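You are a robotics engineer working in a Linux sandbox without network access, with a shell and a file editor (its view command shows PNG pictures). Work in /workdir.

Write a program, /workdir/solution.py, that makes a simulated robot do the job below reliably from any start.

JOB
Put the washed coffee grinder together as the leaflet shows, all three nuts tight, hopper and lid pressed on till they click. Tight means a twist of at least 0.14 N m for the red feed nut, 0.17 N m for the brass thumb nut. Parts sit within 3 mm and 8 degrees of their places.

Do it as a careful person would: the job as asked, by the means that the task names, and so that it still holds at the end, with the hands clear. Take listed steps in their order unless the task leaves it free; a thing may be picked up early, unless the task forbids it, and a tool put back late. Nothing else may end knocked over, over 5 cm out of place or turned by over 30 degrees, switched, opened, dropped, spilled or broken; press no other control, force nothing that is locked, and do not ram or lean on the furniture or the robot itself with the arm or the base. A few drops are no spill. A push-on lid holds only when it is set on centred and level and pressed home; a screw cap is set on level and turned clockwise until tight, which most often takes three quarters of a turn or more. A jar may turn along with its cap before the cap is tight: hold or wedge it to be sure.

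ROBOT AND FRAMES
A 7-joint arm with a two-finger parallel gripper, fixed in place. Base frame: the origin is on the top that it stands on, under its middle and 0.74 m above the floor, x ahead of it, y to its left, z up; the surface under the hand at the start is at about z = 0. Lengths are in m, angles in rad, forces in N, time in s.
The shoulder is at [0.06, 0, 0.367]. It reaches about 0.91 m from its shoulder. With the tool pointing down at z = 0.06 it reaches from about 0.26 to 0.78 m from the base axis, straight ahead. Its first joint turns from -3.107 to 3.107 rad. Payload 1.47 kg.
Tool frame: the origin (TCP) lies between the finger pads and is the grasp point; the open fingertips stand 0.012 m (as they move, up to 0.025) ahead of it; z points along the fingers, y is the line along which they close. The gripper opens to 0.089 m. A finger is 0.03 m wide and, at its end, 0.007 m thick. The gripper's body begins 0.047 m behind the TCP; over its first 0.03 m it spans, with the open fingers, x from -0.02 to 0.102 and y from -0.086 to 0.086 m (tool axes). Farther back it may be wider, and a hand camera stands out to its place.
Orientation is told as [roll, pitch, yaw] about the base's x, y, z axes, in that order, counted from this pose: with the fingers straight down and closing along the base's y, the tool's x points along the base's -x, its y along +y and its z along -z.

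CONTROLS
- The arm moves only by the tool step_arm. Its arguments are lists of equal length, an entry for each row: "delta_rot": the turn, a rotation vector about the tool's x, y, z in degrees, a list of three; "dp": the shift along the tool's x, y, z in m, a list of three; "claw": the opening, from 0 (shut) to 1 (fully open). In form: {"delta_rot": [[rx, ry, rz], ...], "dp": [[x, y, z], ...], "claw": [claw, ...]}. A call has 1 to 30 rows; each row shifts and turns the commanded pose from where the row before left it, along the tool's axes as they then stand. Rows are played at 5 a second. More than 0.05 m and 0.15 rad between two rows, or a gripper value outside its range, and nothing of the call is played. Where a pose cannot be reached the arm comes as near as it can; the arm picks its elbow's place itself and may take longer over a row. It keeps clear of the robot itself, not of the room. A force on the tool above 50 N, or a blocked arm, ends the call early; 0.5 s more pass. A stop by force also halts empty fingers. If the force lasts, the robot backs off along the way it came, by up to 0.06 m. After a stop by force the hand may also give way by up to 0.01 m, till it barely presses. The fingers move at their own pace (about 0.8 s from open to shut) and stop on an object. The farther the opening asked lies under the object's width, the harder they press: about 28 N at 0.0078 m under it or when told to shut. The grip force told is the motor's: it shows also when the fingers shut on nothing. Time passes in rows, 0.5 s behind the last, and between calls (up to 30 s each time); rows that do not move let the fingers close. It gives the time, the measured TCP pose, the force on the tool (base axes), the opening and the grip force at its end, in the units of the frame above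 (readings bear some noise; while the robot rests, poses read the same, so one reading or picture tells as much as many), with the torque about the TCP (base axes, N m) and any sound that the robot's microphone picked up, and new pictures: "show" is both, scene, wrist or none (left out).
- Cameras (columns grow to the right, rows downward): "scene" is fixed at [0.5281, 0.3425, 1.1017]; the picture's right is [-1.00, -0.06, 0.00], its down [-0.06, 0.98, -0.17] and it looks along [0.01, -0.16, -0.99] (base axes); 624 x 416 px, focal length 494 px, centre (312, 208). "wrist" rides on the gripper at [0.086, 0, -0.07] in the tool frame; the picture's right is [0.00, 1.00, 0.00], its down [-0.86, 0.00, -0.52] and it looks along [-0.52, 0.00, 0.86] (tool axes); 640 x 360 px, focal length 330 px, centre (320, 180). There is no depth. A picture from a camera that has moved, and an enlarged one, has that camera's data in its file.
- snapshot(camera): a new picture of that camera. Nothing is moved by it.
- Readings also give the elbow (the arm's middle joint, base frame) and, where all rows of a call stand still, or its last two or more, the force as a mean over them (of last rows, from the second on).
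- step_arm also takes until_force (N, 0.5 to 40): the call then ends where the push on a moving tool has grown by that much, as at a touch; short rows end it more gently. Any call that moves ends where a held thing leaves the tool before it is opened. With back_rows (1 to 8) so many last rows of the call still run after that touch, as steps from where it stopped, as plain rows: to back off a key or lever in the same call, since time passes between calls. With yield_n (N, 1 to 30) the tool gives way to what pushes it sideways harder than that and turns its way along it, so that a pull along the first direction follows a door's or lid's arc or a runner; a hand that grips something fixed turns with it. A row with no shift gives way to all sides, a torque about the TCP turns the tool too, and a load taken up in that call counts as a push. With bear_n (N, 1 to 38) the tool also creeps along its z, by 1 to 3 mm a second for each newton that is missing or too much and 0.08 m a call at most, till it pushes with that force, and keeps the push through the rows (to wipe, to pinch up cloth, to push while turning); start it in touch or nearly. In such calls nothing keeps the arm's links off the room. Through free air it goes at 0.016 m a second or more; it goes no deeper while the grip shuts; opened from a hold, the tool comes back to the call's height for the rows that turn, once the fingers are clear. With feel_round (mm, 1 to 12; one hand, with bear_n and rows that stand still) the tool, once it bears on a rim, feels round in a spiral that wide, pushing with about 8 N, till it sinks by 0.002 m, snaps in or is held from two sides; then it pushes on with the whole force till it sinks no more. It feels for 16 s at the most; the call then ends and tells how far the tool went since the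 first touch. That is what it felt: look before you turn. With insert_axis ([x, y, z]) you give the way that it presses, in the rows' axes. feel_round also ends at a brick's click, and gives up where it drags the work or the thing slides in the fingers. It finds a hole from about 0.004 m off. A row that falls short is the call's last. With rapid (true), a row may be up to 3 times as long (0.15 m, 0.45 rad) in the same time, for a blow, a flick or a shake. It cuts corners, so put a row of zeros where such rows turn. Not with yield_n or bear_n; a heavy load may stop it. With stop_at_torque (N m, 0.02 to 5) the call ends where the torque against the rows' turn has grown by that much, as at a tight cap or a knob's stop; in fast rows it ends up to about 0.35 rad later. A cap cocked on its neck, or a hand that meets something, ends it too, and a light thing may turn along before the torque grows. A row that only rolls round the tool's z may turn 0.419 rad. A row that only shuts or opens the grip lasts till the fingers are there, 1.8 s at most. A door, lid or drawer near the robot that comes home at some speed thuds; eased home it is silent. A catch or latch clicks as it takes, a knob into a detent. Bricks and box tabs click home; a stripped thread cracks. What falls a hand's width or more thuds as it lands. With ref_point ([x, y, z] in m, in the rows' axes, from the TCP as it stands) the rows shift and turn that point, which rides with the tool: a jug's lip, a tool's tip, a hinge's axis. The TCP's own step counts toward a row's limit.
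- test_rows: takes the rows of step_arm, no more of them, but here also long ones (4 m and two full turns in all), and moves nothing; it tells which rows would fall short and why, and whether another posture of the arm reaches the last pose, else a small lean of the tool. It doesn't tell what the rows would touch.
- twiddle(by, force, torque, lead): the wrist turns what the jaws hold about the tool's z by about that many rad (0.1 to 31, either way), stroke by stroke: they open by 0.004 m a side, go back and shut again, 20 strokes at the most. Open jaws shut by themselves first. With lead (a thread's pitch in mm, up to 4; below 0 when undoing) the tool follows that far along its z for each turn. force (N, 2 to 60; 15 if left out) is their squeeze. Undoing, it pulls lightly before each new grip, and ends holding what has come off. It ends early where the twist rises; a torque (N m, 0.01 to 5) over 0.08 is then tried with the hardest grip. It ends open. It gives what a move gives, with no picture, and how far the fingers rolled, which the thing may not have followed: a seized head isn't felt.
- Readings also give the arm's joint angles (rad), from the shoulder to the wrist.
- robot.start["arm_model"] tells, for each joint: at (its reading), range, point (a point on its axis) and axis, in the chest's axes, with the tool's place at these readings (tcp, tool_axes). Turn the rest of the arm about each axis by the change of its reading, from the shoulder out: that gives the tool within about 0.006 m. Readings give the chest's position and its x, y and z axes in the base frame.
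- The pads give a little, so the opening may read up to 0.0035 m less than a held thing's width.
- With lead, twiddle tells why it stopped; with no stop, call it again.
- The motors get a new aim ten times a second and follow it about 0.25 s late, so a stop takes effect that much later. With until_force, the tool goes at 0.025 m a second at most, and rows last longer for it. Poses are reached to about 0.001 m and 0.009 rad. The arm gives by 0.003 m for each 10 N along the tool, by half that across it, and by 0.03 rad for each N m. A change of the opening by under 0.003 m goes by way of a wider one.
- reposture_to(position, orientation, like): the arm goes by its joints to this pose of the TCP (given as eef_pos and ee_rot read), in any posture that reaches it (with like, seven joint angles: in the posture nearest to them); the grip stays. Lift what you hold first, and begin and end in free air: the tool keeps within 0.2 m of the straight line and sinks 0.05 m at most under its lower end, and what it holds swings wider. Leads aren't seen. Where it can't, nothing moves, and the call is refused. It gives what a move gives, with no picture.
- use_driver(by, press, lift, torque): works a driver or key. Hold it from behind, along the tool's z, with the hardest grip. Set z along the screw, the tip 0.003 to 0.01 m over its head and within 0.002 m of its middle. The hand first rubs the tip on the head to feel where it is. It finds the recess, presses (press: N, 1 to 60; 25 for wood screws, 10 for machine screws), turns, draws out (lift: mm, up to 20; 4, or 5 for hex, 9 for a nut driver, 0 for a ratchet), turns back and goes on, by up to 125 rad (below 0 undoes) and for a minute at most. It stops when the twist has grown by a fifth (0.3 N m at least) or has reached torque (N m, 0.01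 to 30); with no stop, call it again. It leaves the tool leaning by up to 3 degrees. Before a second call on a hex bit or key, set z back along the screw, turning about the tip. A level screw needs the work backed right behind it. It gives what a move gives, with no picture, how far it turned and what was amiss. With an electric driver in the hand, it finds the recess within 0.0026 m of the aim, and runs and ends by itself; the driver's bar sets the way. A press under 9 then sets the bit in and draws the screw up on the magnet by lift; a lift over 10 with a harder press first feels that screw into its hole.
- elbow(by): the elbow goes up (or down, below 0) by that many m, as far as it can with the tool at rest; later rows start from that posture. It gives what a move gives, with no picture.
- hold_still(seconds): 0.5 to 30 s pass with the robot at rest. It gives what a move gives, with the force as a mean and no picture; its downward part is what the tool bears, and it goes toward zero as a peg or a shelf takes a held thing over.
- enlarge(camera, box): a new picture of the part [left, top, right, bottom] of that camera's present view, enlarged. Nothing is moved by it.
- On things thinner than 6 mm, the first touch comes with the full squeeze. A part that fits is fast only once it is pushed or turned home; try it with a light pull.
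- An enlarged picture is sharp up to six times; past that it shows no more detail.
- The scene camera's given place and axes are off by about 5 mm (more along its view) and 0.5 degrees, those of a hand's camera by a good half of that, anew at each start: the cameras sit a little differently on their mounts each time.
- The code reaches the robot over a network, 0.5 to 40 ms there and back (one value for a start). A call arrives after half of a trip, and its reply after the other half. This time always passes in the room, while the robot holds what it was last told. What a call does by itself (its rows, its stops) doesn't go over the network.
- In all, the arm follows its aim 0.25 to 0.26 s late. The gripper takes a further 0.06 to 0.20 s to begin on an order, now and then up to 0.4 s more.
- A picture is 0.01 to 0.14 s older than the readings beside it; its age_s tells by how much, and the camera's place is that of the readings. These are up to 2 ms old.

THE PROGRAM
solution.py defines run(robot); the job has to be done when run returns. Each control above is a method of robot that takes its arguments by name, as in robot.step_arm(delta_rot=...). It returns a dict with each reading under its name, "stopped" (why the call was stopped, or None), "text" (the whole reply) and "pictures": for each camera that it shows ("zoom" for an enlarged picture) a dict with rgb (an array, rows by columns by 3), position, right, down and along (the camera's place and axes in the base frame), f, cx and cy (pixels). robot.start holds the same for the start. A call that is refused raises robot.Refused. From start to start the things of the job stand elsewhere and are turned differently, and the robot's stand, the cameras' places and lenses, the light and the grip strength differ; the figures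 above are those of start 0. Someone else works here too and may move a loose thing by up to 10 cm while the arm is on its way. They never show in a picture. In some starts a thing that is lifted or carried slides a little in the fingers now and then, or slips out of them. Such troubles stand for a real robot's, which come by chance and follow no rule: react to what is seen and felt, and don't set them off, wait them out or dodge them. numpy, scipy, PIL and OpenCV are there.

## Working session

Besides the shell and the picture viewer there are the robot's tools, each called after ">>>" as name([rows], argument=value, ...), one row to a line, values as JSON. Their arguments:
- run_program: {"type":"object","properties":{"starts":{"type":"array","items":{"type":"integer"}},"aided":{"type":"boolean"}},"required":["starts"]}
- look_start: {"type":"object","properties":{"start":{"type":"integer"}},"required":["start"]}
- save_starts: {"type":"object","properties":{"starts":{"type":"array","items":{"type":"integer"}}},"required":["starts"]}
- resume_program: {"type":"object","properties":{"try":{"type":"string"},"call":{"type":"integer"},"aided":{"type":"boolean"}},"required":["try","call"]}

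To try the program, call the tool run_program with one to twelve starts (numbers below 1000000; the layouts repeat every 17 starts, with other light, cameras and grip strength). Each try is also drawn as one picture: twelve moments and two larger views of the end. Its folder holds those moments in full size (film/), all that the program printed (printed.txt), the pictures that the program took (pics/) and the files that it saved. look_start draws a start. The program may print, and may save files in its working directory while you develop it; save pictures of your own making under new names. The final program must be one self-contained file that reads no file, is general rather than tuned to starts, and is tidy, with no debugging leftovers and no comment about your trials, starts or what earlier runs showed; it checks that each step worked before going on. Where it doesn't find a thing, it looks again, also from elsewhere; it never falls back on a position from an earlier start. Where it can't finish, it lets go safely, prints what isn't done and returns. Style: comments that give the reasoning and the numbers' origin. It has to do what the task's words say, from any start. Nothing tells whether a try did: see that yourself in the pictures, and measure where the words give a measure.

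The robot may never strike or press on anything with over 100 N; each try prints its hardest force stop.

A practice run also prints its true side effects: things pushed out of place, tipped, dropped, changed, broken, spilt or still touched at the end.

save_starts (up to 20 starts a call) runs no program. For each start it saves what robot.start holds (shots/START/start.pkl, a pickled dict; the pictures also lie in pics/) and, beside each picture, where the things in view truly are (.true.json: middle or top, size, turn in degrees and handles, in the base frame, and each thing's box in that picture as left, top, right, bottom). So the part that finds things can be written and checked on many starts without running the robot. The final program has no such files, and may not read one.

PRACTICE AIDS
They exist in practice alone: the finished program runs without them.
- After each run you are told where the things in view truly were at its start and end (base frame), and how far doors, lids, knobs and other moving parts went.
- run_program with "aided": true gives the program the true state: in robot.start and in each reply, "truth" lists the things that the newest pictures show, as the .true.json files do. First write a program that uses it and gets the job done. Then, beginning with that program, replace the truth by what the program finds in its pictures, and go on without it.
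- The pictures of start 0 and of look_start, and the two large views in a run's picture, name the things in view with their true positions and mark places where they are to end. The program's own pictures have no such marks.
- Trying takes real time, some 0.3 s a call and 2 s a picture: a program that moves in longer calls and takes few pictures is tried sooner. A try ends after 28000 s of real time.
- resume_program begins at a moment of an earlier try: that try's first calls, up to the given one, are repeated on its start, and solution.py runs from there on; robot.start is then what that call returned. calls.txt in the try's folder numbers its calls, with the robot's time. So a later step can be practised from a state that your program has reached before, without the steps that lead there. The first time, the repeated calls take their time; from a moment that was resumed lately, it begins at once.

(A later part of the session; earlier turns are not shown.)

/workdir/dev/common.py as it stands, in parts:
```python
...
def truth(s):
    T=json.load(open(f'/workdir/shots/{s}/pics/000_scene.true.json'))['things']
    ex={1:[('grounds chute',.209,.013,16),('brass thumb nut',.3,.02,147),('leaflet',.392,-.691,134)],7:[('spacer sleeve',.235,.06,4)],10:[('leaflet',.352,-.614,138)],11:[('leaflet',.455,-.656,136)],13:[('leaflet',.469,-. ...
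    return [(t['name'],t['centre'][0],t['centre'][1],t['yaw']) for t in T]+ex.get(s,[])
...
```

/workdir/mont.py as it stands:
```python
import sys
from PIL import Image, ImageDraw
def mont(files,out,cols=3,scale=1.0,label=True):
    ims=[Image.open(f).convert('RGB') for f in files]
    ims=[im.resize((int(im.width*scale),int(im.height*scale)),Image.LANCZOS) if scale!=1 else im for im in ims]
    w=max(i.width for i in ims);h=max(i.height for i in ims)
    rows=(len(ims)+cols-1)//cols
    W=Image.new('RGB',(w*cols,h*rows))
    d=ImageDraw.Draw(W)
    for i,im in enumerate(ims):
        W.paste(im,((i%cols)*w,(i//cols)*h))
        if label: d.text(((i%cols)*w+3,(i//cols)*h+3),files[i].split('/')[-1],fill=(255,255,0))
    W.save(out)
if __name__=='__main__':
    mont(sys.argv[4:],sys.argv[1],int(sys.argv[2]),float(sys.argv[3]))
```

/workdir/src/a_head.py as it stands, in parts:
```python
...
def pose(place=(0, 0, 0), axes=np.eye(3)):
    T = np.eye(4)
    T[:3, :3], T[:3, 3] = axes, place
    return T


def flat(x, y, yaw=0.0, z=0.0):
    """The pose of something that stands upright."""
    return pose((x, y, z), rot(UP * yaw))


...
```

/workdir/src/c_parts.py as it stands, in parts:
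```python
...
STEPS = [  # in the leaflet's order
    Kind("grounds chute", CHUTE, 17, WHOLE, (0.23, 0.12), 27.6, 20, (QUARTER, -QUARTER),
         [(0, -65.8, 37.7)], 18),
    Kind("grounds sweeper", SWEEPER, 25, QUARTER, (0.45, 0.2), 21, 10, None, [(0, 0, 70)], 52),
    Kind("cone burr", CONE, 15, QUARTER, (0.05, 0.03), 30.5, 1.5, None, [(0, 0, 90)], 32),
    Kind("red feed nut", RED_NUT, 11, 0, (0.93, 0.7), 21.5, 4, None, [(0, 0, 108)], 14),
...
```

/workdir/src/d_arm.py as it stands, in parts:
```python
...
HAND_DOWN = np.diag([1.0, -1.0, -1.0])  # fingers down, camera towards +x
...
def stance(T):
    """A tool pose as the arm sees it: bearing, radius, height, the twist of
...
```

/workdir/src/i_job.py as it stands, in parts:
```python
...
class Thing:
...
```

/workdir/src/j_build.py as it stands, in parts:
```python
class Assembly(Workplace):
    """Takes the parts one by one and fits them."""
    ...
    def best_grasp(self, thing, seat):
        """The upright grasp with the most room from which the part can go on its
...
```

```bash
cd /workdir; cat src/i_job.py src/j_build.py dev/dbg.py dev/x_first.py dev/build.sh dev/common.py
```

```text
# -------------------------------------------------------------------- job

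HIGH = 0.37  # a TCP height that clears the leaflet with any part in hand
SPARE = 12 * MM  # how much wider than a part the fingers open


class Thing:
    def __init__(self, kind, T, score=1.0):
        self.kind, self.pose, self.score = kind, T, score


class Workplace:
    """Knows what stands where, and moves the hand among it."""

    def __init__(self, robot):
        self.robot, self.arm = robot, Arm(robot)
        self.eyes = Eyes(robot, self.arm)
        self.leaflet = self.base = None
        self.loose, self.fitted = [], []  # the poses of fitted parts are on the base
        self.held = None  # its pose is in the tool frame
        self.ground = np.zeros((0, 3))  # points well inside the table

    # ---- moving

    def grinder(self):
        if self.base is None:
            return []
        return [(BASE, self.base)] + [(t.kind.shape, self.base @ t.pose) for t in self.fitted]

    def standing(self, but=None):
        things = [(t.kind.shape, t.pose) for t in self.loose if t is not but]
        return things + self.grinder() + [(LEAFLET, self.leaflet)] * (self.leaflet is not None)

    def blocks(self, but=None):
        return STAND + [b for shape, T in self.standing(but) for b in blocks_of(shape, T)]

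    def reaches(self, path):
        """Whether the arm can follow the poses, with its forearm off the leaflet."""
        q = None
        for T in path:
            q = self.arm.chain.solve(T, q)
            if q is None or abs(stance(T)[3]) > MAX_TWIST + 0.1:
                return False
            if self.leaflet is not None:
                joints = self.arm.chain.forward(q)[1]
                forearm = np.linspace(joints[3], joints[5], 6)
                if blocks_of(LEAFLET, self.leaflet)[0].distance(forearm).min() < 0.08:
                    return False
        return True

    def route(self, goal):
        """Up, round and down, no higher than it takes to pass 20 mm clear."""
        start, blocks = self.arm.aim, self.blocks()
        balls = hand_balls(max(self.arm.width, self.arm.opening * (self.held is None)))
        if self.held:
            points = apply(self.held.pose, self.held.kind.shape.points[::3])
            balls = np.vstack([balls, np.c_[points, np.zeros(len(points))]])
        # Closer than that only where the way begins or ends as close.
        least = min(clearance([start, goal], balls, STAND) - 2 * MM, 0.01)
        lowest = HIGH if self.leaflet is None else min(start[2, 3], goal[2, 3])
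        for z in np.r_[np.arange(lowest, HIGH, 0.025), HIGH]:
            up, over = (at_height(T, max(z, T[2, 3])) for T in (start, goal))
            across = arc(up, over)
            if (clearance([up] + across, balls, blocks[len(STAND):]) > 0.02
                    and clearance(across, balls, STAND) > least):
                # Rows that stand still keep the lagging arm from cutting corners.
                path = straight(start, up) + [up] + across + [over] + straight(over, goal)
                if self.reaches(path):
                    return path
        return None

    def go(self, goal):
        if norm((goal - self.arm.aim)[:3, 3]) < 0.012 and norm(rotvec(inv(goal) @ self.arm.aim)) < 0.1:
            path = straight(self.arm.aim, goal)
        else:
            path = self.route(goal)
        if path is None:
            raise Trouble("no clear way for the hand")
        if not self.arm.play(path):
            raise Trouble("the hand did not get there: %s" % self.arm.reply["stopped"])

    def unfold(self):
        """Brings the arm into its elbow-up posture, high over the table."""
        self.arm.move(at_height(self.arm.aim, max(HIGH, self.arm.aim[2, 3])))
        goal = from_stance([stance(self.arm.aim)[0], 0.31, HIGH, 0, 0, 0])
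        angles = Rotation.from_matrix(goal[:3, :3] @ ZERO_TURN).as_euler("xyz")
        self.arm.special("reposture_to", position=goal[:3, 3].tolist(),
                         orientation=angles.tolist(), like=self.arm.chain.solve(goal).tolist())

    def view_pose(self, target, distance, twist=0.0, lean=0.0):
        """A tool pose from which the hand camera looks at the target, or None."""
        T = hand(target, stance(pose(target, HAND_DOWN))[0] + twist, lean)
        camera = T @ self.eyes.mount
        T = shifted(T, target - camera[:3, 3] - distance * camera[:3, 2])
        if self.reaches([T]) and clearance([T], hand_balls(FULL_WIDTH), self.blocks()) > 0.022:
            return T
        return None

    # ---- looking

    def missing(self):
        have = [t.kind for t in self.loose + self.fitted + [self.held] if t]
        return [k for k in STEPS if have.count(k) < len(k.seats)]

    def take_in(self, picture, within=None):
        """Notes what the picture shows of the things on the table."""
        view = TopView(picture)
        if self.leaflet is None:
            self.leaflet = view.find_leaflet()
        done = [t.kind for t in self.fitted + [self.held] if t]
        kinds = [k for k in STEPS if done.count(k) < len(k.seats)]
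        known = self.grinder() + [(LEAFLET, self.leaflet)] * (self.leaflet is not None)
        seen = []
        for score, kind, T in view.find(kinds + [GRINDER] * (self.base is None), known, within):
            if kind is GRINDER:
                self.base = T if self.base is None else self.base
                continue
            alike = [t for t in self.loose if t.kind is kind]
            others = sorted((t for t in alike if t not in seen), key=lambda t: apart(t.pose, T))
            if others and apart(others[0].pose, T) < 0.02:
                thing = others[0]
            elif len(alike) + done.count(kind) < len(kind.seats):
                thing = Thing(kind, T)
                self.loose.append(thing)
            elif others and score > 0.7 and apart(others[0].pose, T) < 0.13:
                thing = others[0]  # someone has moved it
            else:
                continue
            thing.pose, thing.score = T, score
            seen.append(thing)
        return view, seen

    def survey(self):
        view, _ = self.take_in(self.eyes.scene_view())
        inner = cv2.erode(view.table.astype(np.uint8), np.ones((141, 141), np.uint8), borderValue=0)
        self.ground = view.on_level(np.argwhere(inner[::20, ::20])[:, ::-1] * 20.0)
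        self.search(lambda: self.base is not None and self.leaflet is not None)

    def search(self, done, around=None):
        """Looks from above at one part of the table after another, till done()."""
        left = [p for p in self.ground if 0.25 < norm(p[:2] - SHOULDER[:2]) < 0.75]
        around = self.arm.tool[:3, 3] if around is None else around
        while left and not done():
            point = min(left, key=lambda p: norm((p - around)[:2]))
            left = [p for p in left if norm(p - point) > 0.2]
            goal = self.view_pose(point, 0.47, lean=0.3)
            if goal is not None:
                self.go(goal)
                self.take_in(self.eyes.hand_view())
                if not done():
                    self.take_in(self.eyes.scene_view())
        return done()

    def calibrate(self):
        """Looks at the base from several sides. Only the camera's true mount
        makes these views agree, so they fix both that and the base."""
        rough = self.base
        for distance in (0.36, 0.45):
            goal = self.view_pose(rough[:3, 3] + 0.05 * UP, distance, lean=0.3)
            if goal is not None:
                self.go(goal)
                picture = self.eyes.hand_view()
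                found = TopView(picture).find([GRINDER], within=(rough, 0.2))
                if found:
                    break
        else:
            raise Trouble("the base is not where the scene camera showed it")
        self.base, pictures = found[0][2], [picture]
        for twist, lean in ((0, 0.35), (1.3, 0), (2.6, 0.3), (-1.3, 0.3), (-2.6, 0), (0, -0.1)):
            goals = (self.view_pose(apply(self.base, (0, 0, 0.09)), d, twist, lean)
                     for d in (0.2, 0.24, 0.28))
            goal = next((T for T in goals if T is not None), None)
            if goal is not None:
                self.go(goal)
                pictures.append(self.eyes.hand_view(apply(self.base, np.vstack(BASE.lumps[1:]))))
                share = self.fit_mount(pictures, 4 * MM)
        share = self.fit_mount(pictures[1:], 1.5 * MM)
        if share < 0.45 or len(pictures) < 4:
            raise Trouble("the views of the base do not agree")
        # All else that the scene camera showed is off by as much as the base was.
        error = (rough - self.base)[:3, 3] * [1, 1, 0]
        self.eyes.scene_error += error
        self.ground -= error
        self.leaflet = shifted(self.leaflet, -error)
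        for thing in self.loose:
            thing.pose = shifted(thing.pose, -error)

    def fit_mount(self, pictures, reach):
        # The mount is told to about 3 mm across the view, 7 along it and 6 mrad.
        self.base, share, change = fit(
            BASE, self.base, pictures, [3 * MM, 3 * MM, 0.3 * MM, 0, 0, 0.03], reach=reach,
            camera_give=[3 * MM, 3 * MM, 7 * MM, 0.006, 0.006, 0.006])
        self.eyes.mount = self.eyes.mount @ change
        for picture in pictures:
            picture.camera = picture.tool @ self.eyes.mount
        return share


class Assembly(Workplace):
    """Takes the parts one by one and fits them."""

    # ---- taking

    def grasp_pose(self, thing, heading, lean):
        """The tool pose at which the fingers close on the standing part."""
        kind = thing.kind
        # The fingers' lowest edge ends at the part's grip height; leaning,
        # that is a corner, which then goes 8 mm past the part's axis.
        corner = np.array([-15 * MM * np.sign(lean), 0, tip_reach(kind.width)])
        T = hand((0, 0, 0), heading, lean)
        past = -8 * MM * np.sign(lean) * np.array([np.cos(heading), np.sin(heading), 0])
        return shifted(T, apply(thing.pose, (0, 0, kind.tips)) + past - T[:3, :3] @ corner)

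    def hover_over(self, thing, grasp):
        return shifted(grasp, UP * (thing.kind.shape.height - thing.kind.tips + 0.035))

    def best_grasp(self, thing, seat):
        """The upright grasp with the most room from which the part can go on its
        seat; failing that, the least leaning one. Returns (heading, lean, direct)."""
        kind, blocks = thing.kind, self.blocks(but=thing)
        balls = hand_balls(kind.width + SPARE)
        every = np.arange(0, WHOLE, WHOLE / 24)
        exact = every if kind.ways is None else np.array(kind.ways)
        wide = np.add.outer(exact, [0, -0.3, 0.3, -0.55, 0.55]).ravel() if kind.shape is CARRIER else exact
        for lean, ways, direct in [(0, exact, True)] + [
                (a, wide, False) for a in (0, 0.12, -0.12, 0.22, -0.22, 0.32, -0.32, 0.42, -0.42,
                                           0.52, 0.62, -0.52)]:
            options = []
            for way in ways:
                grasp = self.grasp_pose(thing, yaw_of(thing.pose) + way, lean)
                down = straight(self.hover_over(thing, grasp), grasp, 0.01)
                gap, twist = clearance(down, balls, blocks), abs(stance(grasp)[3])
                if gap > 3 * MM and twist < MAX_TWIST and over_table(grasp, balls[balls[:, 3] > 0]) > 4 * MM:
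                    options.append((twist * MM - min(gap, 0.015), way, grasp))
            for _, way, grasp in sorted(options, key=lambda option: option[0]):
                in_hand = inv(grasp) @ thing.pose
                if (self.reaches([grasp, self.hover_over(thing, grasp)])
                        and (not direct or self.best_placing(kind, seat, in_hand) is not None)):
                    return way, lean, direct
        raise Trouble("the hand cannot get at the %s" % kind.name)

    def measure(self, thing):
        """The standing part's pose from a close picture; tells whether it is there."""
        shape, T = thing.kind.shape, thing.pose
        picture = self.eyes.hand_view(apply(T, shape.points))
        give = [2 * MM, 2 * MM, 0, 0, 0, 0.15 * (thing.kind.period > 0)]
        T = fit(shape, T, [picture], give, reach=2.5 * MM)[0]
        # A square hole or a lug is too small to be sure of from afar.
        turns = np.arange(0, thing.kind.period, 0.2) if shape in (SWEEPER, CONE, RING_BURR) else [0]
        T, share, _ = max((fit(shape, T @ flat(0, 0, turn), [picture], give, reach=MM)
                           for turn in turns), key=lambda result: result[1])
        thing.pose = T
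        return share > 0.5

    def pick(self, thing, seat):
        """Takes the part up. Tells whether this grip will do for fitting it."""
        kind, arm = thing.kind, self.arm
        for _ in range(4):
            way, lean, direct = self.best_grasp(thing, seat)
            heading, before = yaw_of(thing.pose) + way, thing.pose
            arm.opening = kind.width + SPARE
            self.go(self.hover_over(thing, self.grasp_pose(thing, heading, lean)))
            _, seen = self.take_in(self.eyes.hand_view(), within=(before, 0.16))
            if apart(thing.pose, before) > 0.01:
                continue
            if not self.measure(thing):
                self.loose.remove(thing)
                raise Trouble("the %s is no longer where it was" % kind.name)
            if kind.ways is not None:
                if abs(wrap(yaw_of(thing.pose) - yaw_of(before), kind.period)) > 0.15:
                    continue
                heading += wrap(yaw_of(thing.pose) - yaw_of(before), kind.period)
            grasp = self.grasp_pose(thing, heading, lean)
            down = straight(self.hover_over(thing, grasp), grasp, 0.01)
            if clearance(down, hand_balls(arm.opening), self.blocks(but=thing)) > 2 * MM:
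                break
        else:
            raise Trouble("the %s keeps turning up elsewhere" % kind.name)
        arm.move(self.hover_over(thing, grasp))
        if arm.lower(grasp[2, 3] + 3 * MM, force=6, step=5 * MM):
            raise Trouble("the fingers met something on the way down to the %s" % kind.name)
        arm.move(grasp)
        arm.settle(grasp)
        arm.grip(kind.width - 0.012)
        self.loose.remove(thing)
        self.held = Thing(kind, inv(arm.tool) @ thing.pose)
        self.held.pose[1, 3] = 0  # the fingers centre it
        self.feel_grip()
        arm.move(self.hover_over(thing, grasp), step=0.015)
        self.feel_grip()
        return direct

    def feel_grip(self):
        # The pads give by up to 3.5 mm.
        if not -5 * MM < self.arm.width - self.held.kind.width < 3 * MM:
            raise Trouble("the fingers do not hold the %s" % self.held.kind.name)

    def look_in_hand(self):
        """Measures how the part lies in the fingers."""
        self.feel_grip()
        held = self.held
        picture = self.eyes.hand_view(apply(self.arm.tool @ held.pose, held.kind.shape.points))
        give = [1.5 * MM, 0.3 * MM, 0.4 * MM, 0.005, 0.01, 0.05 * (held.kind.period > 0)]
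        frame = picture.tool @ pose((0, 0, 0.018))
        T, share, _ = fit(held.kind.shape, picture.tool @ held.pose, [picture], give, frame,
                          picture.fingers)
        held.pose = inv(picture.tool) @ T
        if share < 0.45:
            raise Trouble("the %s does not lie in the fingers as it did" % held.kind.name)

    def release(self):
        self.arm.grip(self.held.kind.width + 8 * MM)
        thing, self.held = self.held, None
        return thing

    def set_aside(self):
        """Stands the held part on a free spot that is easy to get at."""
        held, arm, blocks = self.held, self.arm, self.blocks()
        kind = held.kind
        room = np.min([b.distance(self.ground + UP * min(0.066, b.frame[2, 3])) for b in blocks], 0)
        radius = np.hypot(*(self.ground - SHOULDER)[:, :2].T)
        cost = (0.15 * np.linalg.norm(self.ground - arm.tool[:3, 3], axis=1)
                - np.minimum(room - kind.shape.radius, 0.07) + np.maximum(np.abs(radius - 0.46) - 0.16, 0))
        balls = hand_balls(kind.width + SPARE)
        for spot, twist in itertools.product(self.ground[np.argsort(cost)[:30]], (0, 0.8, -0.8)):
            T = pose(spot, upright(arm.tool @ held.pose)[:3, :3]) @ inv(held.pose)
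            goal = pose(spot) @ flat(0, 0, twist - stance(T)[3]) @ pose(-spot) @ T
            over = shifted(goal, 0.03 * UP)
            if (clearance([goal, over], balls, blocks) > 8 * MM and self.reaches([goal])
                    and self.route(over)):
                break
        else:
            raise Trouble("no free spot for the %s" % kind.name)
        self.go(over)
        self.feel_grip()
        arm.lower(goal[2, 3] - 4 * MM, force=4)
        held.pose = at_height(upright(arm.tool @ held.pose), self.base[2, 3])
        self.loose.append(self.release())
        arm.move(shifted(arm.aim, UP * (kind.shape.height - kind.tips + 0.035)))
        return held

    # ---- fitting

    def best_placing(self, kind, seat, in_hand):
        """Of the turns that the part may have on its seat, the one that leaves
        the hand the most room, as a pose on the base; None if none does."""
        balls, blocks, options = hand_balls(kind.width + 8 * MM), self.blocks(), []
        for turn in np.arange(0, WHOLE - 1e-6, kind.period or WHOLE / 24):
            place = seat @ flat(0, 0, turn)
            goal = self.base @ place @ inv(in_hand)
            path = [goal, shifted(goal, UP * (kind.entry + 0.025))]
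            gap, twist = clearance(path, balls, blocks), abs(stance(goal)[3])
            if gap > 0.5 * MM and twist < MAX_TWIST:
                options.append((twist * MM - min(gap, 0.008), place, path))
        options.sort(key=lambda option: option[0])
        return next((place for _, place, path in options if self.reaches(path)), None)

    def bring(self, seat):
        """Brings the held part just over its stud, shaft or socket. Returns its place."""
        kind, arm = self.held.kind, self.arm
        place = self.best_placing(kind, seat, self.held.pose)
        if place is None:
            raise Trouble("the %s cannot go on from this grip" % kind.name)
        self.go(shifted(self.base @ place @ inv(self.held.pose), UP * (kind.entry + 0.025)))
        self.look_in_hand()
        over = shifted(self.base @ place @ inv(self.held.pose), UP * (kind.entry + 2 * MM))
        arm.move(over, step=0.01)
        arm.settle(over)
        return place


def upright(T):
    """The pose with its tilt taken out."""
    axis = np.cross(T[:3, 2], UP)
    return pose(T[:3, 3], rot(axis * tilt_of(T) / max(norm(axis), 1e-12)) @ T[:3, :3])


# ---- dev only
import pickle,time,os
np.set_printoptions(precision=2,suppress=True,linewidth=200)
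_fit=fit; _N=[0]; LOG=[]
def P6(T): return '%s r%s'%(T[:3,3]*1e3,np.degrees(rotvec(T)))
def overlay(pic,shape,T,bl,name):
    im=cv2.resize(pic.rgb,None,fx=1.5,fy=1.5,interpolation=cv2.INTER_CUBIC); im=(255*(im/255.)**0.75).astype('u1')
    _,uv,_=pic.trace(T,unblocked_edges(shape,T,pic.eye,bl))
    for u in (uv+.5)*1.5-.5: cv2.circle(im,(int(u[0]*16),int(u[1]*16)),12,(0,255,0),-1,cv2.LINE_AA,4)
    cv2.imwrite(name,im[...,::-1],[1,88])
def fit(shape,T,pictures,give,frame=None,blockers=(),**k):
    r=_fit(shape,T,pictures,give,frame,blockers,**k)
    import sys
    who=sys._getframe(1).f_code.co_name
    if who not in('try_kind','find_leaflet','<genexpr>'):
        _N[0]+=1; d=inv(frame if frame is not None else pose(T[:3,3])); D=d@r[0]@inv(T)@inv(d)
        print('   fit%d %s share %.2f delta %s'%(_N[0],who,r[1],P6(D)))
        overlay(pictures[-1],shape,r[0],blockers,'fit%03d.jpg'%_N[0])
    return r
def st(a,tag=''):
    print('  ',tag,'t%.0f'%a.reply['time_s'],'p',a.tool[:3,3]*1e3,'err',(a.tool-a.aim)[:3,3]*1e3,'w %.1f'%(a.width*1e3),'F',a.force,'q3 %.2f'%a.joints[2],(a.reply['stopped'] or '')[:60],[l for l in a.reply['text'].split('\n') if 'sound' in l or 'heard' in l])
def run(robot):
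    j=Assembly(robot); a=j.arm
    j.unfold(); j.survey(); print('base',P6(j.base),'missing',[k.name for k in j.missing()]); j.calibrate(); print('base',P6(j.base),'mount',P6(inv(j.eyes.told)@j.eyes.mount),j.eyes.scene_error*1e3)
    pickle.dump((j.base,j.eyes.mount,j.leaflet,[(STEPS.index(t.kind),t.pose) for t in j.loose],j.ground),open('state.pkl','wb'))
    for kind in STEPS[:4]:
        for seat in kind.seats:
            print(kind.name); t=[t for t in j.loose if t.kind is kind][0]
            while not j.pick(t,seat): st(a,'relay'); t=j.set_aside()
            st(a,'picked'); print('   in hand',P6(j.held.pose))
            place=j.bring(seat); st(a,'over'); z=(j.base@place@inv(j.held.pose))[2,3]
            a.lower(z-0.006); st(a,'low'); a.rest(); st(a,'rest'); print('   part',P6(inv(j.base)@a.tool@j.held.pose))
            if kind.shape is RED_NUT:
                for k in range(3):
                    r=a.special('twiddle',by=6.28,force=15,torque=0.2,lead=1.25); print(r['text'].split('joint angles')[0].replace('\n','; '), r['text'].split('chest axes')[1][50:])
                a.opening=a.width
            th=j.release(); th.pose=place; j.fitted.append(th); a.move(shifted(a.aim,UP*(kind.entry+0.03)),step=0.02); st(a,'up')
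            j.eyes.hand_view(apply(j.base@place,kind.shape.points))
    j.go(from_stance([stance(a.aim)[0],0.3,HIGH,0,0,0])); robot.snapshot(camera='scene')
#!/bin/bash
# usage: build.sh extra_files...   -> solution.py
cd /workdir; cat "$@" > solution.py; python3 -m py_compile solution.py && wc -l solution.py
import sys,pickle,json,glob,time,os
for f in ('a_head','b_shapes','c_parts','d_arm','e_sight','g_scan'): exec(open(f'/workdir/src/{f}.py').read())
from PIL import Image
np.set_printoptions(precision=3,suppress=True,linewidth=200)
def mosaic(s):
    L=pickle.load(open(f'/workdir/runs/008_start{s}/log.pkl','rb'))
    whole=pickle.load(open(f'/workdir/shots/{s}/start.pkl','rb'))['pictures']['scene']
    m=[p['rgb'].astype('f4') for p in L['mosaic']]
    for k in range(9):
        j,i=divmod(k,3); ref=cv2.resize(whole['rgb'],(1872,1248))[416*j:416*j+416,624*i:624*i+624]
        m[k]=m[k]*np.median((ref+1.)/(m[k]+1))
    rgb=np.clip(np.vstack([np.hstack(m[i:i+3]) for i in (0,3,6)]),0,255).astype('u1')
    P=Picture.of(whole); return Picture(rgb,P.camera,P.f*3,(P.centre+.5)*3-.5),[Picture.of(w[2]) for w in L['wrist']]
def truth(s):
    T=json.load(open(f'/workdir/shots/{s}/pics/000_scene.true.json'))['things']
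    ex={1:[('grounds chute',.209,.013,16),('brass thumb nut',.3,.02,147),('leaflet',.392,-.691,134)],7:[('spacer sleeve',.235,.06,4)],10:[('leaflet',.352,-.614,138)],11:[('leaflet',.455,-.656,136)],13:[('leaflet',.469,-.637,141)]}
    return [(t['name'],t['centre'][0],t['centre'][1],t['yaw']) for t in T]+ex.get(s,[])
def tile(ims,cols,out='/tmp/a.png',size=None):
    H=max(i.shape[0] for i in ims);W=max(i.shape[1] for i in ims)
    ims=[np.pad(i,((0,H-i.shape[0]),(0,W-i.shape[1]),(0,0))) for i in ims]
    while len(ims)%cols: ims.append(ims[0]*0)
    im=np.vstack([np.hstack(ims[i:i+cols]) for i in range(0,len(ims),cols)])
    if size: k=size/im.shape[1]; im=cv2.resize(im,None,fx=k,fy=k,interpolation=cv2.INTER_AREA)
    Image.fromarray(im).save(out)
def draw(pic,things,scale=1,gamma=0.75):
    im=cv2.resize(pic.rgb,None,fx=scale,fy=scale,interpolation=cv2.INTER_CUBIC); im=(255*(im/255.)**gamma).astype('u1')
    for shape,T,*bl in things:
        _,uv,_=pic.trace(T,unblocked_edges(shape,T,pic.eye,bl[0] if bl else []))
        for u in (uv+.5)*scale-.5: cv2.circle(im,(int(u[0]*16),int(u[1]*16)),12,(0,255,0),-1,cv2.LINE_AA,4)
    return im
STARTS=(1,2,3,4,7,8,10,11,12,13,14,16)
```

View /workdir/start0/pics/000_scene.png

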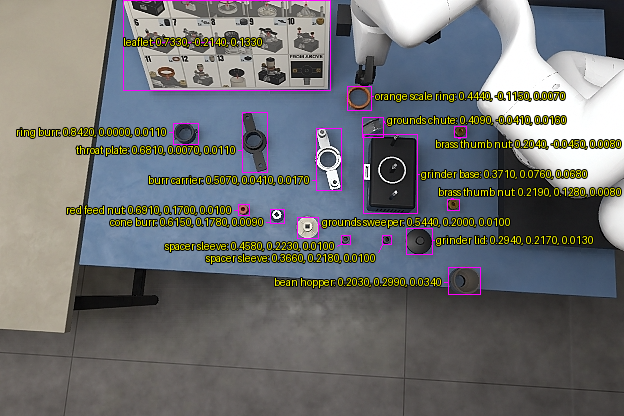

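```bash
cd /workdir; ls runs runs/009_start0 runs/009_start0/pics; cat runs/009_start0/calls.txt | head -70; cat shots/0/pics/000_scene.true.json | head -60; ls pics
```

```text
runs:
002_start9
003_start0
004_start0
005_start15
005_start6
006_start0
006_start15
006_start6
007_start0
008_start1
008_start10
008_start11
008_start12
008_start13
008_start14
008_start16
008_start2
008_start3
008_start4
008_start7
008_start8
009_start0

runs/009_start0:
calls.txt
film
film.png
fit001.jpg
fit002.jpg
fit003.jpg
fit004.jpg
fit005.jpg
fit006.jpg
fit007.jpg
pics
printed.txt
solution.py
state.pkl

runs/009_start0/pics:
000_scene.json
000_scene.png
000_wrist.json
000_wrist.png
003_scene.json
003_scene.png
004_zoom.json
004_zoom.png
005_zoom.json
005_zoom.png
006_zoom.json
006_zoom.png
007_zoom.json
007_zoom.png
008_zoom.json
008_zoom.png
009_zoom.json
009_zoom.png
010_zoom.json
010_zoom.png
014_wrist.json
014_wrist.png
017_zoom.json
017_zoom.png
021_zoom.json
021_zoom.png
025_zoom.json
025_zoom.png
030_zoom.json
030_zoom.png
034_zoom.json
034_zoom.png
038_zoom.json
038_zoom.png
1 1.0 s step_arm
2 4.3 s reposture_to
3 4.3 s snapshot
4 5.0 s enlarge
5 5.0 s enlarge
6 5.1 s enlarge
7 5.1 s enlarge
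8 5.2 s enlarge
9 5.2 s enlarge
10 5.3 s enlarge
11 12.7 s step_arm
12 13.7 s hold_still
13 13.7 s snapshot
14 16.1 s step_arm
15 17.1 s hold_still
16 17.2 s enlarge
17 21.1 s step_arm
18 22.2 s hold_still
19 22.2 s enlarge
20 26.1 s step_arm
21 27.1 s hold_still
22 27.1 s enlarge
23 34.0 s step_arm
24 34.9 s step_arm
25 35.9 s hold_still
26 35.9 s enlarge
27 40.0 s step_arm
28 41.0 s hold_still
29 41.0 s enlarge
30 46.7 s step_arm
31 47.7 s hold_still
32 47.8 s enlarge
{"time_s": 0.0, "things": [{"name": "grinder base", "centre": [0.371, 0.076, 0.068], "size": [0.16, 0.113, 0.136], "yaw": 91.0, "tilt": 0, "foot_top_z": [0.0, 0.136], "box": [363, 134, 417, 213]}, {"name": "grounds sweeper", "centre": [0.544, 0.2, 0.01], "size": [0.049, 0.049, 0.02], "yaw": 5.0, "tilt": 0, "foot_top_z": [0.0, 0.02], "box": [297, 217, 318, 238]}, {"name": "cone burr", "centre": [0.615, 0.178, 0.009], "size": [0.031, 0.031, 0.018], "yaw": -43.0, "tilt": 0, "foot_top_z": [0.0, 0.018], "box": [270, 209, 284, 223]}, {"name": "spacer sleeve", "centre": [0.458, 0.223, 0.01], "size": [0.017, 0.017, 0.02], "yaw": -65.0, "tilt": 0, "foot_top_z": [0.0, 0.02], "box": [341, 235, 350, 244]}, {"name": "spacer sleeve", "centre": [0.366, 0.218, 0.01], "size": [0.017, 0.017, 0.02], "yaw": -15.0, "tilt": 0, "foot_top_z": [0.0, 0.02], "box": [382, 235, 391, 244]}, {"name": "burr carrier", "centre": [0.507, 0.041, 0.017], "size": [0.144, 0.057, 0.034], "yaw": 107.0, "tilt": 0, "foot_top_z": [0.0, 0.034], "box": [316, 128, 341, 190]}, {"name": "ring burr", "centre": [0.842, 0.0, 0.011], "size": [0.045, 0.056, 0.022], "yaw": 112.0, "tilt": 0, "foot_top_z": [0.0, 0.022], "box": [173, 123, 198, 144]}, {"name": "throat plate", "centre": [0.681, 0.007, 0.011], "size": [0.144, 0.057, 0.022], "yaw": 109.0, "tilt": 0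, "foot_top_z": [0.0, 0.022], "box": [242, 112, 267, 172]}, {"name": "orange scale ring", "centre": [0.444, -0.115, 0.007], "size": [0.055, 0.055, 0.013], "yaw": -146.0, "tilt": 0, "foot_top_z": [0.0, 0.013], "box": [347, 86, 371, 110]}, {"name": "grounds chute", "centre": [0.409, -0.041, 0.016], "size": [0.028, 0.038, 0.032], "yaw": 111.0, "tilt": 0, "foot_top_z": [0.0, 0.032], "box": [362, 117, 383, 137]}, {"name": "red feed nut", "centre": [0.691, 0.17, 0.01], "size": [0.021, 0.021, 0.019], "yaw": 111.0, "tilt": 0, "foot_top_z": [0.0, 0.019], "box": [238, 204, 249, 215]}, {"name": "brass thumb nut", "centre": [0.219, 0.128, 0.008], "size": [0.024, 0.024, 0.016], "yaw": -148.0, "tilt": 0, "foot_top_z": [0.0, 0.016], "box": [447, 199, 459, 210]}, {"name": "brass thumb nut", "centre": [0.204, -0.045, 0.008], "size": [0.024, 0.024, 0.016], "yaw": 1.0, "tilt": 0, "foot_top_z": [0.0, 0.016], "box": [454, 126, 466, 137]}, {"name": "bean hopper", "centre": [0.203, 0.299, 0.034], "size": [0.055, 0.055, 0.068], "yaw": -81.0, "tilt": 0, "foot_top_z": [0.0, 0.068], "box": [448, 267, 480, 294]}, {"name": "grinder lid", "centre": [0.294, 0.217, 0.013], "size": [0.058, 0.058, 0.026], "yaw": -6.0, "tilt": 0, "foot_top_z": [0.0, 0.026], "box": [406, 228, 432, 254]}, {"name": "leaflet", "centre": [0.733, -0.214, 0.133], "size": [0.42, 0.193, 0.265], "yaw": -176.0, "tilt": 0, "foot_top_z": [0.0, 0.265], "box": [123, 0, 330, 90]}]}
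```

```bash
cd /workdir/runs/009_start0; python3 ../../mont.py /tmp/a.png 2 1 pics/014_wrist.png fit002.jpg fit004.jpg fit006.jpg; ls ../003_start0/pics | head -80 | tr '\n' ' '
```

```text
ls: cannot access '../003_start0/pics': No such file or directory
```

View /tmp/a.png

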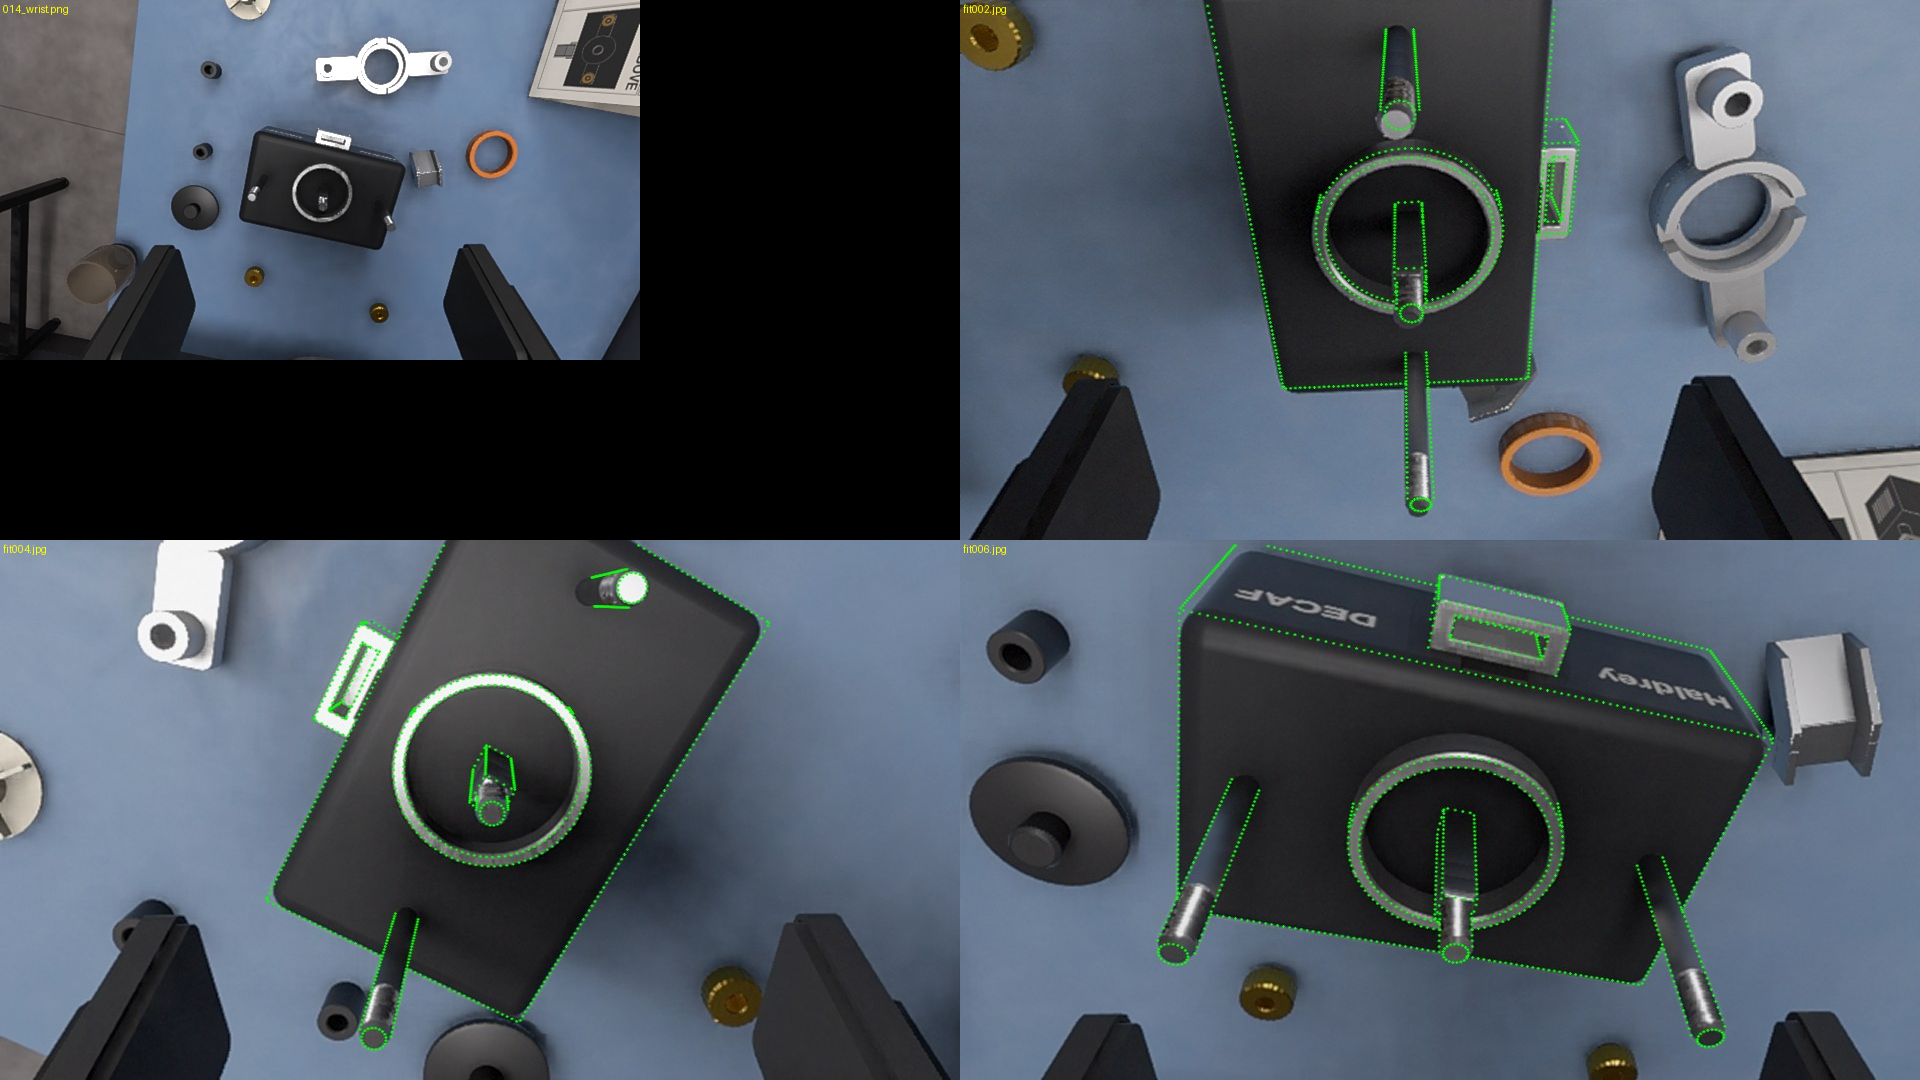

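```bash
cd /workdir; cat > dev/t_plan.py <<'E'
import sys; exec(open('/workdir/dev/common.py').read())
for f in ('f_room','h_eyes','i_job','j_build'): exec(open(f'/workdir/src/{f}.py').read())
class R: pass
def world(s):
    r=R(); r.start=pickle.load(open(f'/workdir/shots/{s}/start.pkl','rb')); j=Assembly(r)
    tr=truth(s)
    for t in json.load(open(f'/workdir/shots/{s}/pics/000_wrist.true.json'))['things']:
        if not any(n==t['name'] and np.hypot(x-t['centre'][0],y-t['centre'][1])<.03 for n,x,y,_ in tr): tr.append((t['name'],t['centre'][0],t['centre'][1],t['yaw']))
    for n,x,y,yaw in tr:
        T=flat(x,y,np.radians(yaw))
        if n=='leaflet': j.leaflet=T
        elif n=='grinder base': j.base=T@flat(0,.0015)
        else: j.loose.append(Thing([k for k in STEPS if k.name==n][0],T))
    return j
if __name__=='__main__':
  for s in map(int,sys.argv[1:]):
    j=world(s); out=[]; t0=time.time(); n=len(j.loose)
    for kind in STEPS:
        for seat in kind.seats:
            ts=[t for t in j.loose if t.kind is kind]
            if ts:
                t=ts[0]
                try:
                    r=j.best_grasp(t,seat)
                    if not r[2]: out.append('%s(r%.2f lean %.2f)'%(kind.name.split()[-1],stance(t.pose@pose(axes=HAND_DOWN))[1],r[1]))
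                except Trouble as e: out.append('FAIL '+kind.name+'(r%.2f)'%stance(t.pose@pose(axes=HAND_DOWN))[1])
                j.loose.remove(t)
            j.fitted.append(Thing(kind,seat))
    print(s,n,j.leaflet is not None,'base r%.2f'%stance(j.base@pose(axes=HAND_DOWN))[1],'%.0fs'%(time.time()-t0),out,flush=True)
E
export OMP_NUM_THREADS=1; (python3 dev/t_plan.py 0 1 2 3 4 5 6 7 8 > /tmp/o1 2>&1 &  python3 dev/t_plan.py 9 10 11 12 13 14 15 16 > /tmp/o2 2>&1; wait); cat /tmp/o1 /tmp/o2
```

```text
0 14 True base r0.32 7s ['FAIL grounds chute(r0.35)', 'sweeper(r0.52 lean 0.00)', 'burr(r0.78 lean 0.32)', 'nut(r0.20 lean 0.12)', 'nut(r0.15 lean -0.32)']
1 14 True base r0.45 5s ['chute(r0.15 lean -0.52)', 'sweeper(r0.46 lean 0.00)', 'burr(r0.78 lean 0.32)']
2 14 True base r0.39 6s ['sweeper(r0.48 lean 0.00)', 'burr(r0.74 lean 0.12)', 'plate(r0.78 lean 0.32)', 'lid(r0.22 lean 0.12)']
3 14 True base r0.48 9s ['sweeper(r0.67 lean 0.00)', 'nut(r0.79 lean 0.42)', 'burr(r0.82 lean 0.52)']
4 14 True base r0.29 4s ['sweeper(r0.42 lean 0.00)', 'sleeve(r0.13 lean -0.52)']
5 14 False base r0.43 9s ['chute(r0.27 lean 0.22)', 'sweeper(r0.73 lean 0.12)', 'nut(r0.81 lean 0.52)', 'burr(r0.77 lean 0.32)', 'nut(r0.20 lean -0.12)']
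6 13 False base r0.41 10s ['sweeper(r0.56 lean 0.00)', 'nut(r0.80 lean 0.42)', 'carrier(r0.77 lean 0.32)', 'plate(r0.76 lean 0.32)', 'nut(r0.20 lean 0.12)']
7 14 False base r0.44 11s ['chute(r0.22 lean 0.12)', 'sweeper(r0.40 lean 0.00)', 'burr(r0.77 lean 0.32)', 'sleeve(r0.18 lean -0.22)', 'burr(r0.82 lean 0.52)']
8 14 False base r0.38 8s ['sweeper(r0.71 lean 0.00)', 'sleeve(r0.19 lean -0.22)', 'burr(r0.80 lean 0.42)']
9 14 False base r0.33 5s ['sweeper(r0.71 lean 0.00)', 'burr(r0.77 lean 0.32)', 'ring(r0.21 lean 0.12)']
10 14 True base r0.38 10s ['chute(r0.21 lean -0.12)', 'sweeper(r0.69 lean 0.00)', 'nut(r0.76 lean 0.22)', 'burr(r0.83 lean 0.62)', 'nut(r0.19 lean -0.12)', 'lid(r0.21 lean 0.12)']
11 14 True base r0.48 8s ['chute(r0.15 lean -0.32)', 'sweeper(r0.83 lean 0.62)', 'carrier(r0.79 lean 0.42)', 'burr(r0.72 lean 0.12)']
12 14 False base r0.34 4s ['sweeper(r0.31 lean 0.00)', 'FAIL orange scale ring(r0.14)', 'lid(r0.20 lean -0.32)']
13 14 True base r0.43 12s ['sweeper(r0.51 lean 0.00)', 'nut(r0.83 lean 0.62)', 'burr(r0.83 lean 0.62)', 'hopper(r0.19 lean 0.22)']
14 14 False base r0.45 7s ['sweeper(r0.74 lean 0.12)', 'nut(r0.80 lean 0.42)', 'hopper(r0.18 lean 0.22)', 'lid(r0.22 lean 0.12)']
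15 14 False base r0.46 9s ['chute(r0.37 lean 0.12)', 'sweeper(r0.30 lean 0.00)', 'burr(r0.75 lean 0.22)', 'burr(r0.77 lean 0.32)', 'nut(r0.21 lean 0.12)', 'lid(r0.15 lean -0.32)']
16 14 False base r0.46 10s ['chute(r0.34 lean 0.32)', 'sweeper(r0.63 lean 0.00)', 'sleeve(r0.74 lean 0.22)', 'burr(r0.82 lean 0.52)', 'lid(r0.17 lean -0.32)']
```

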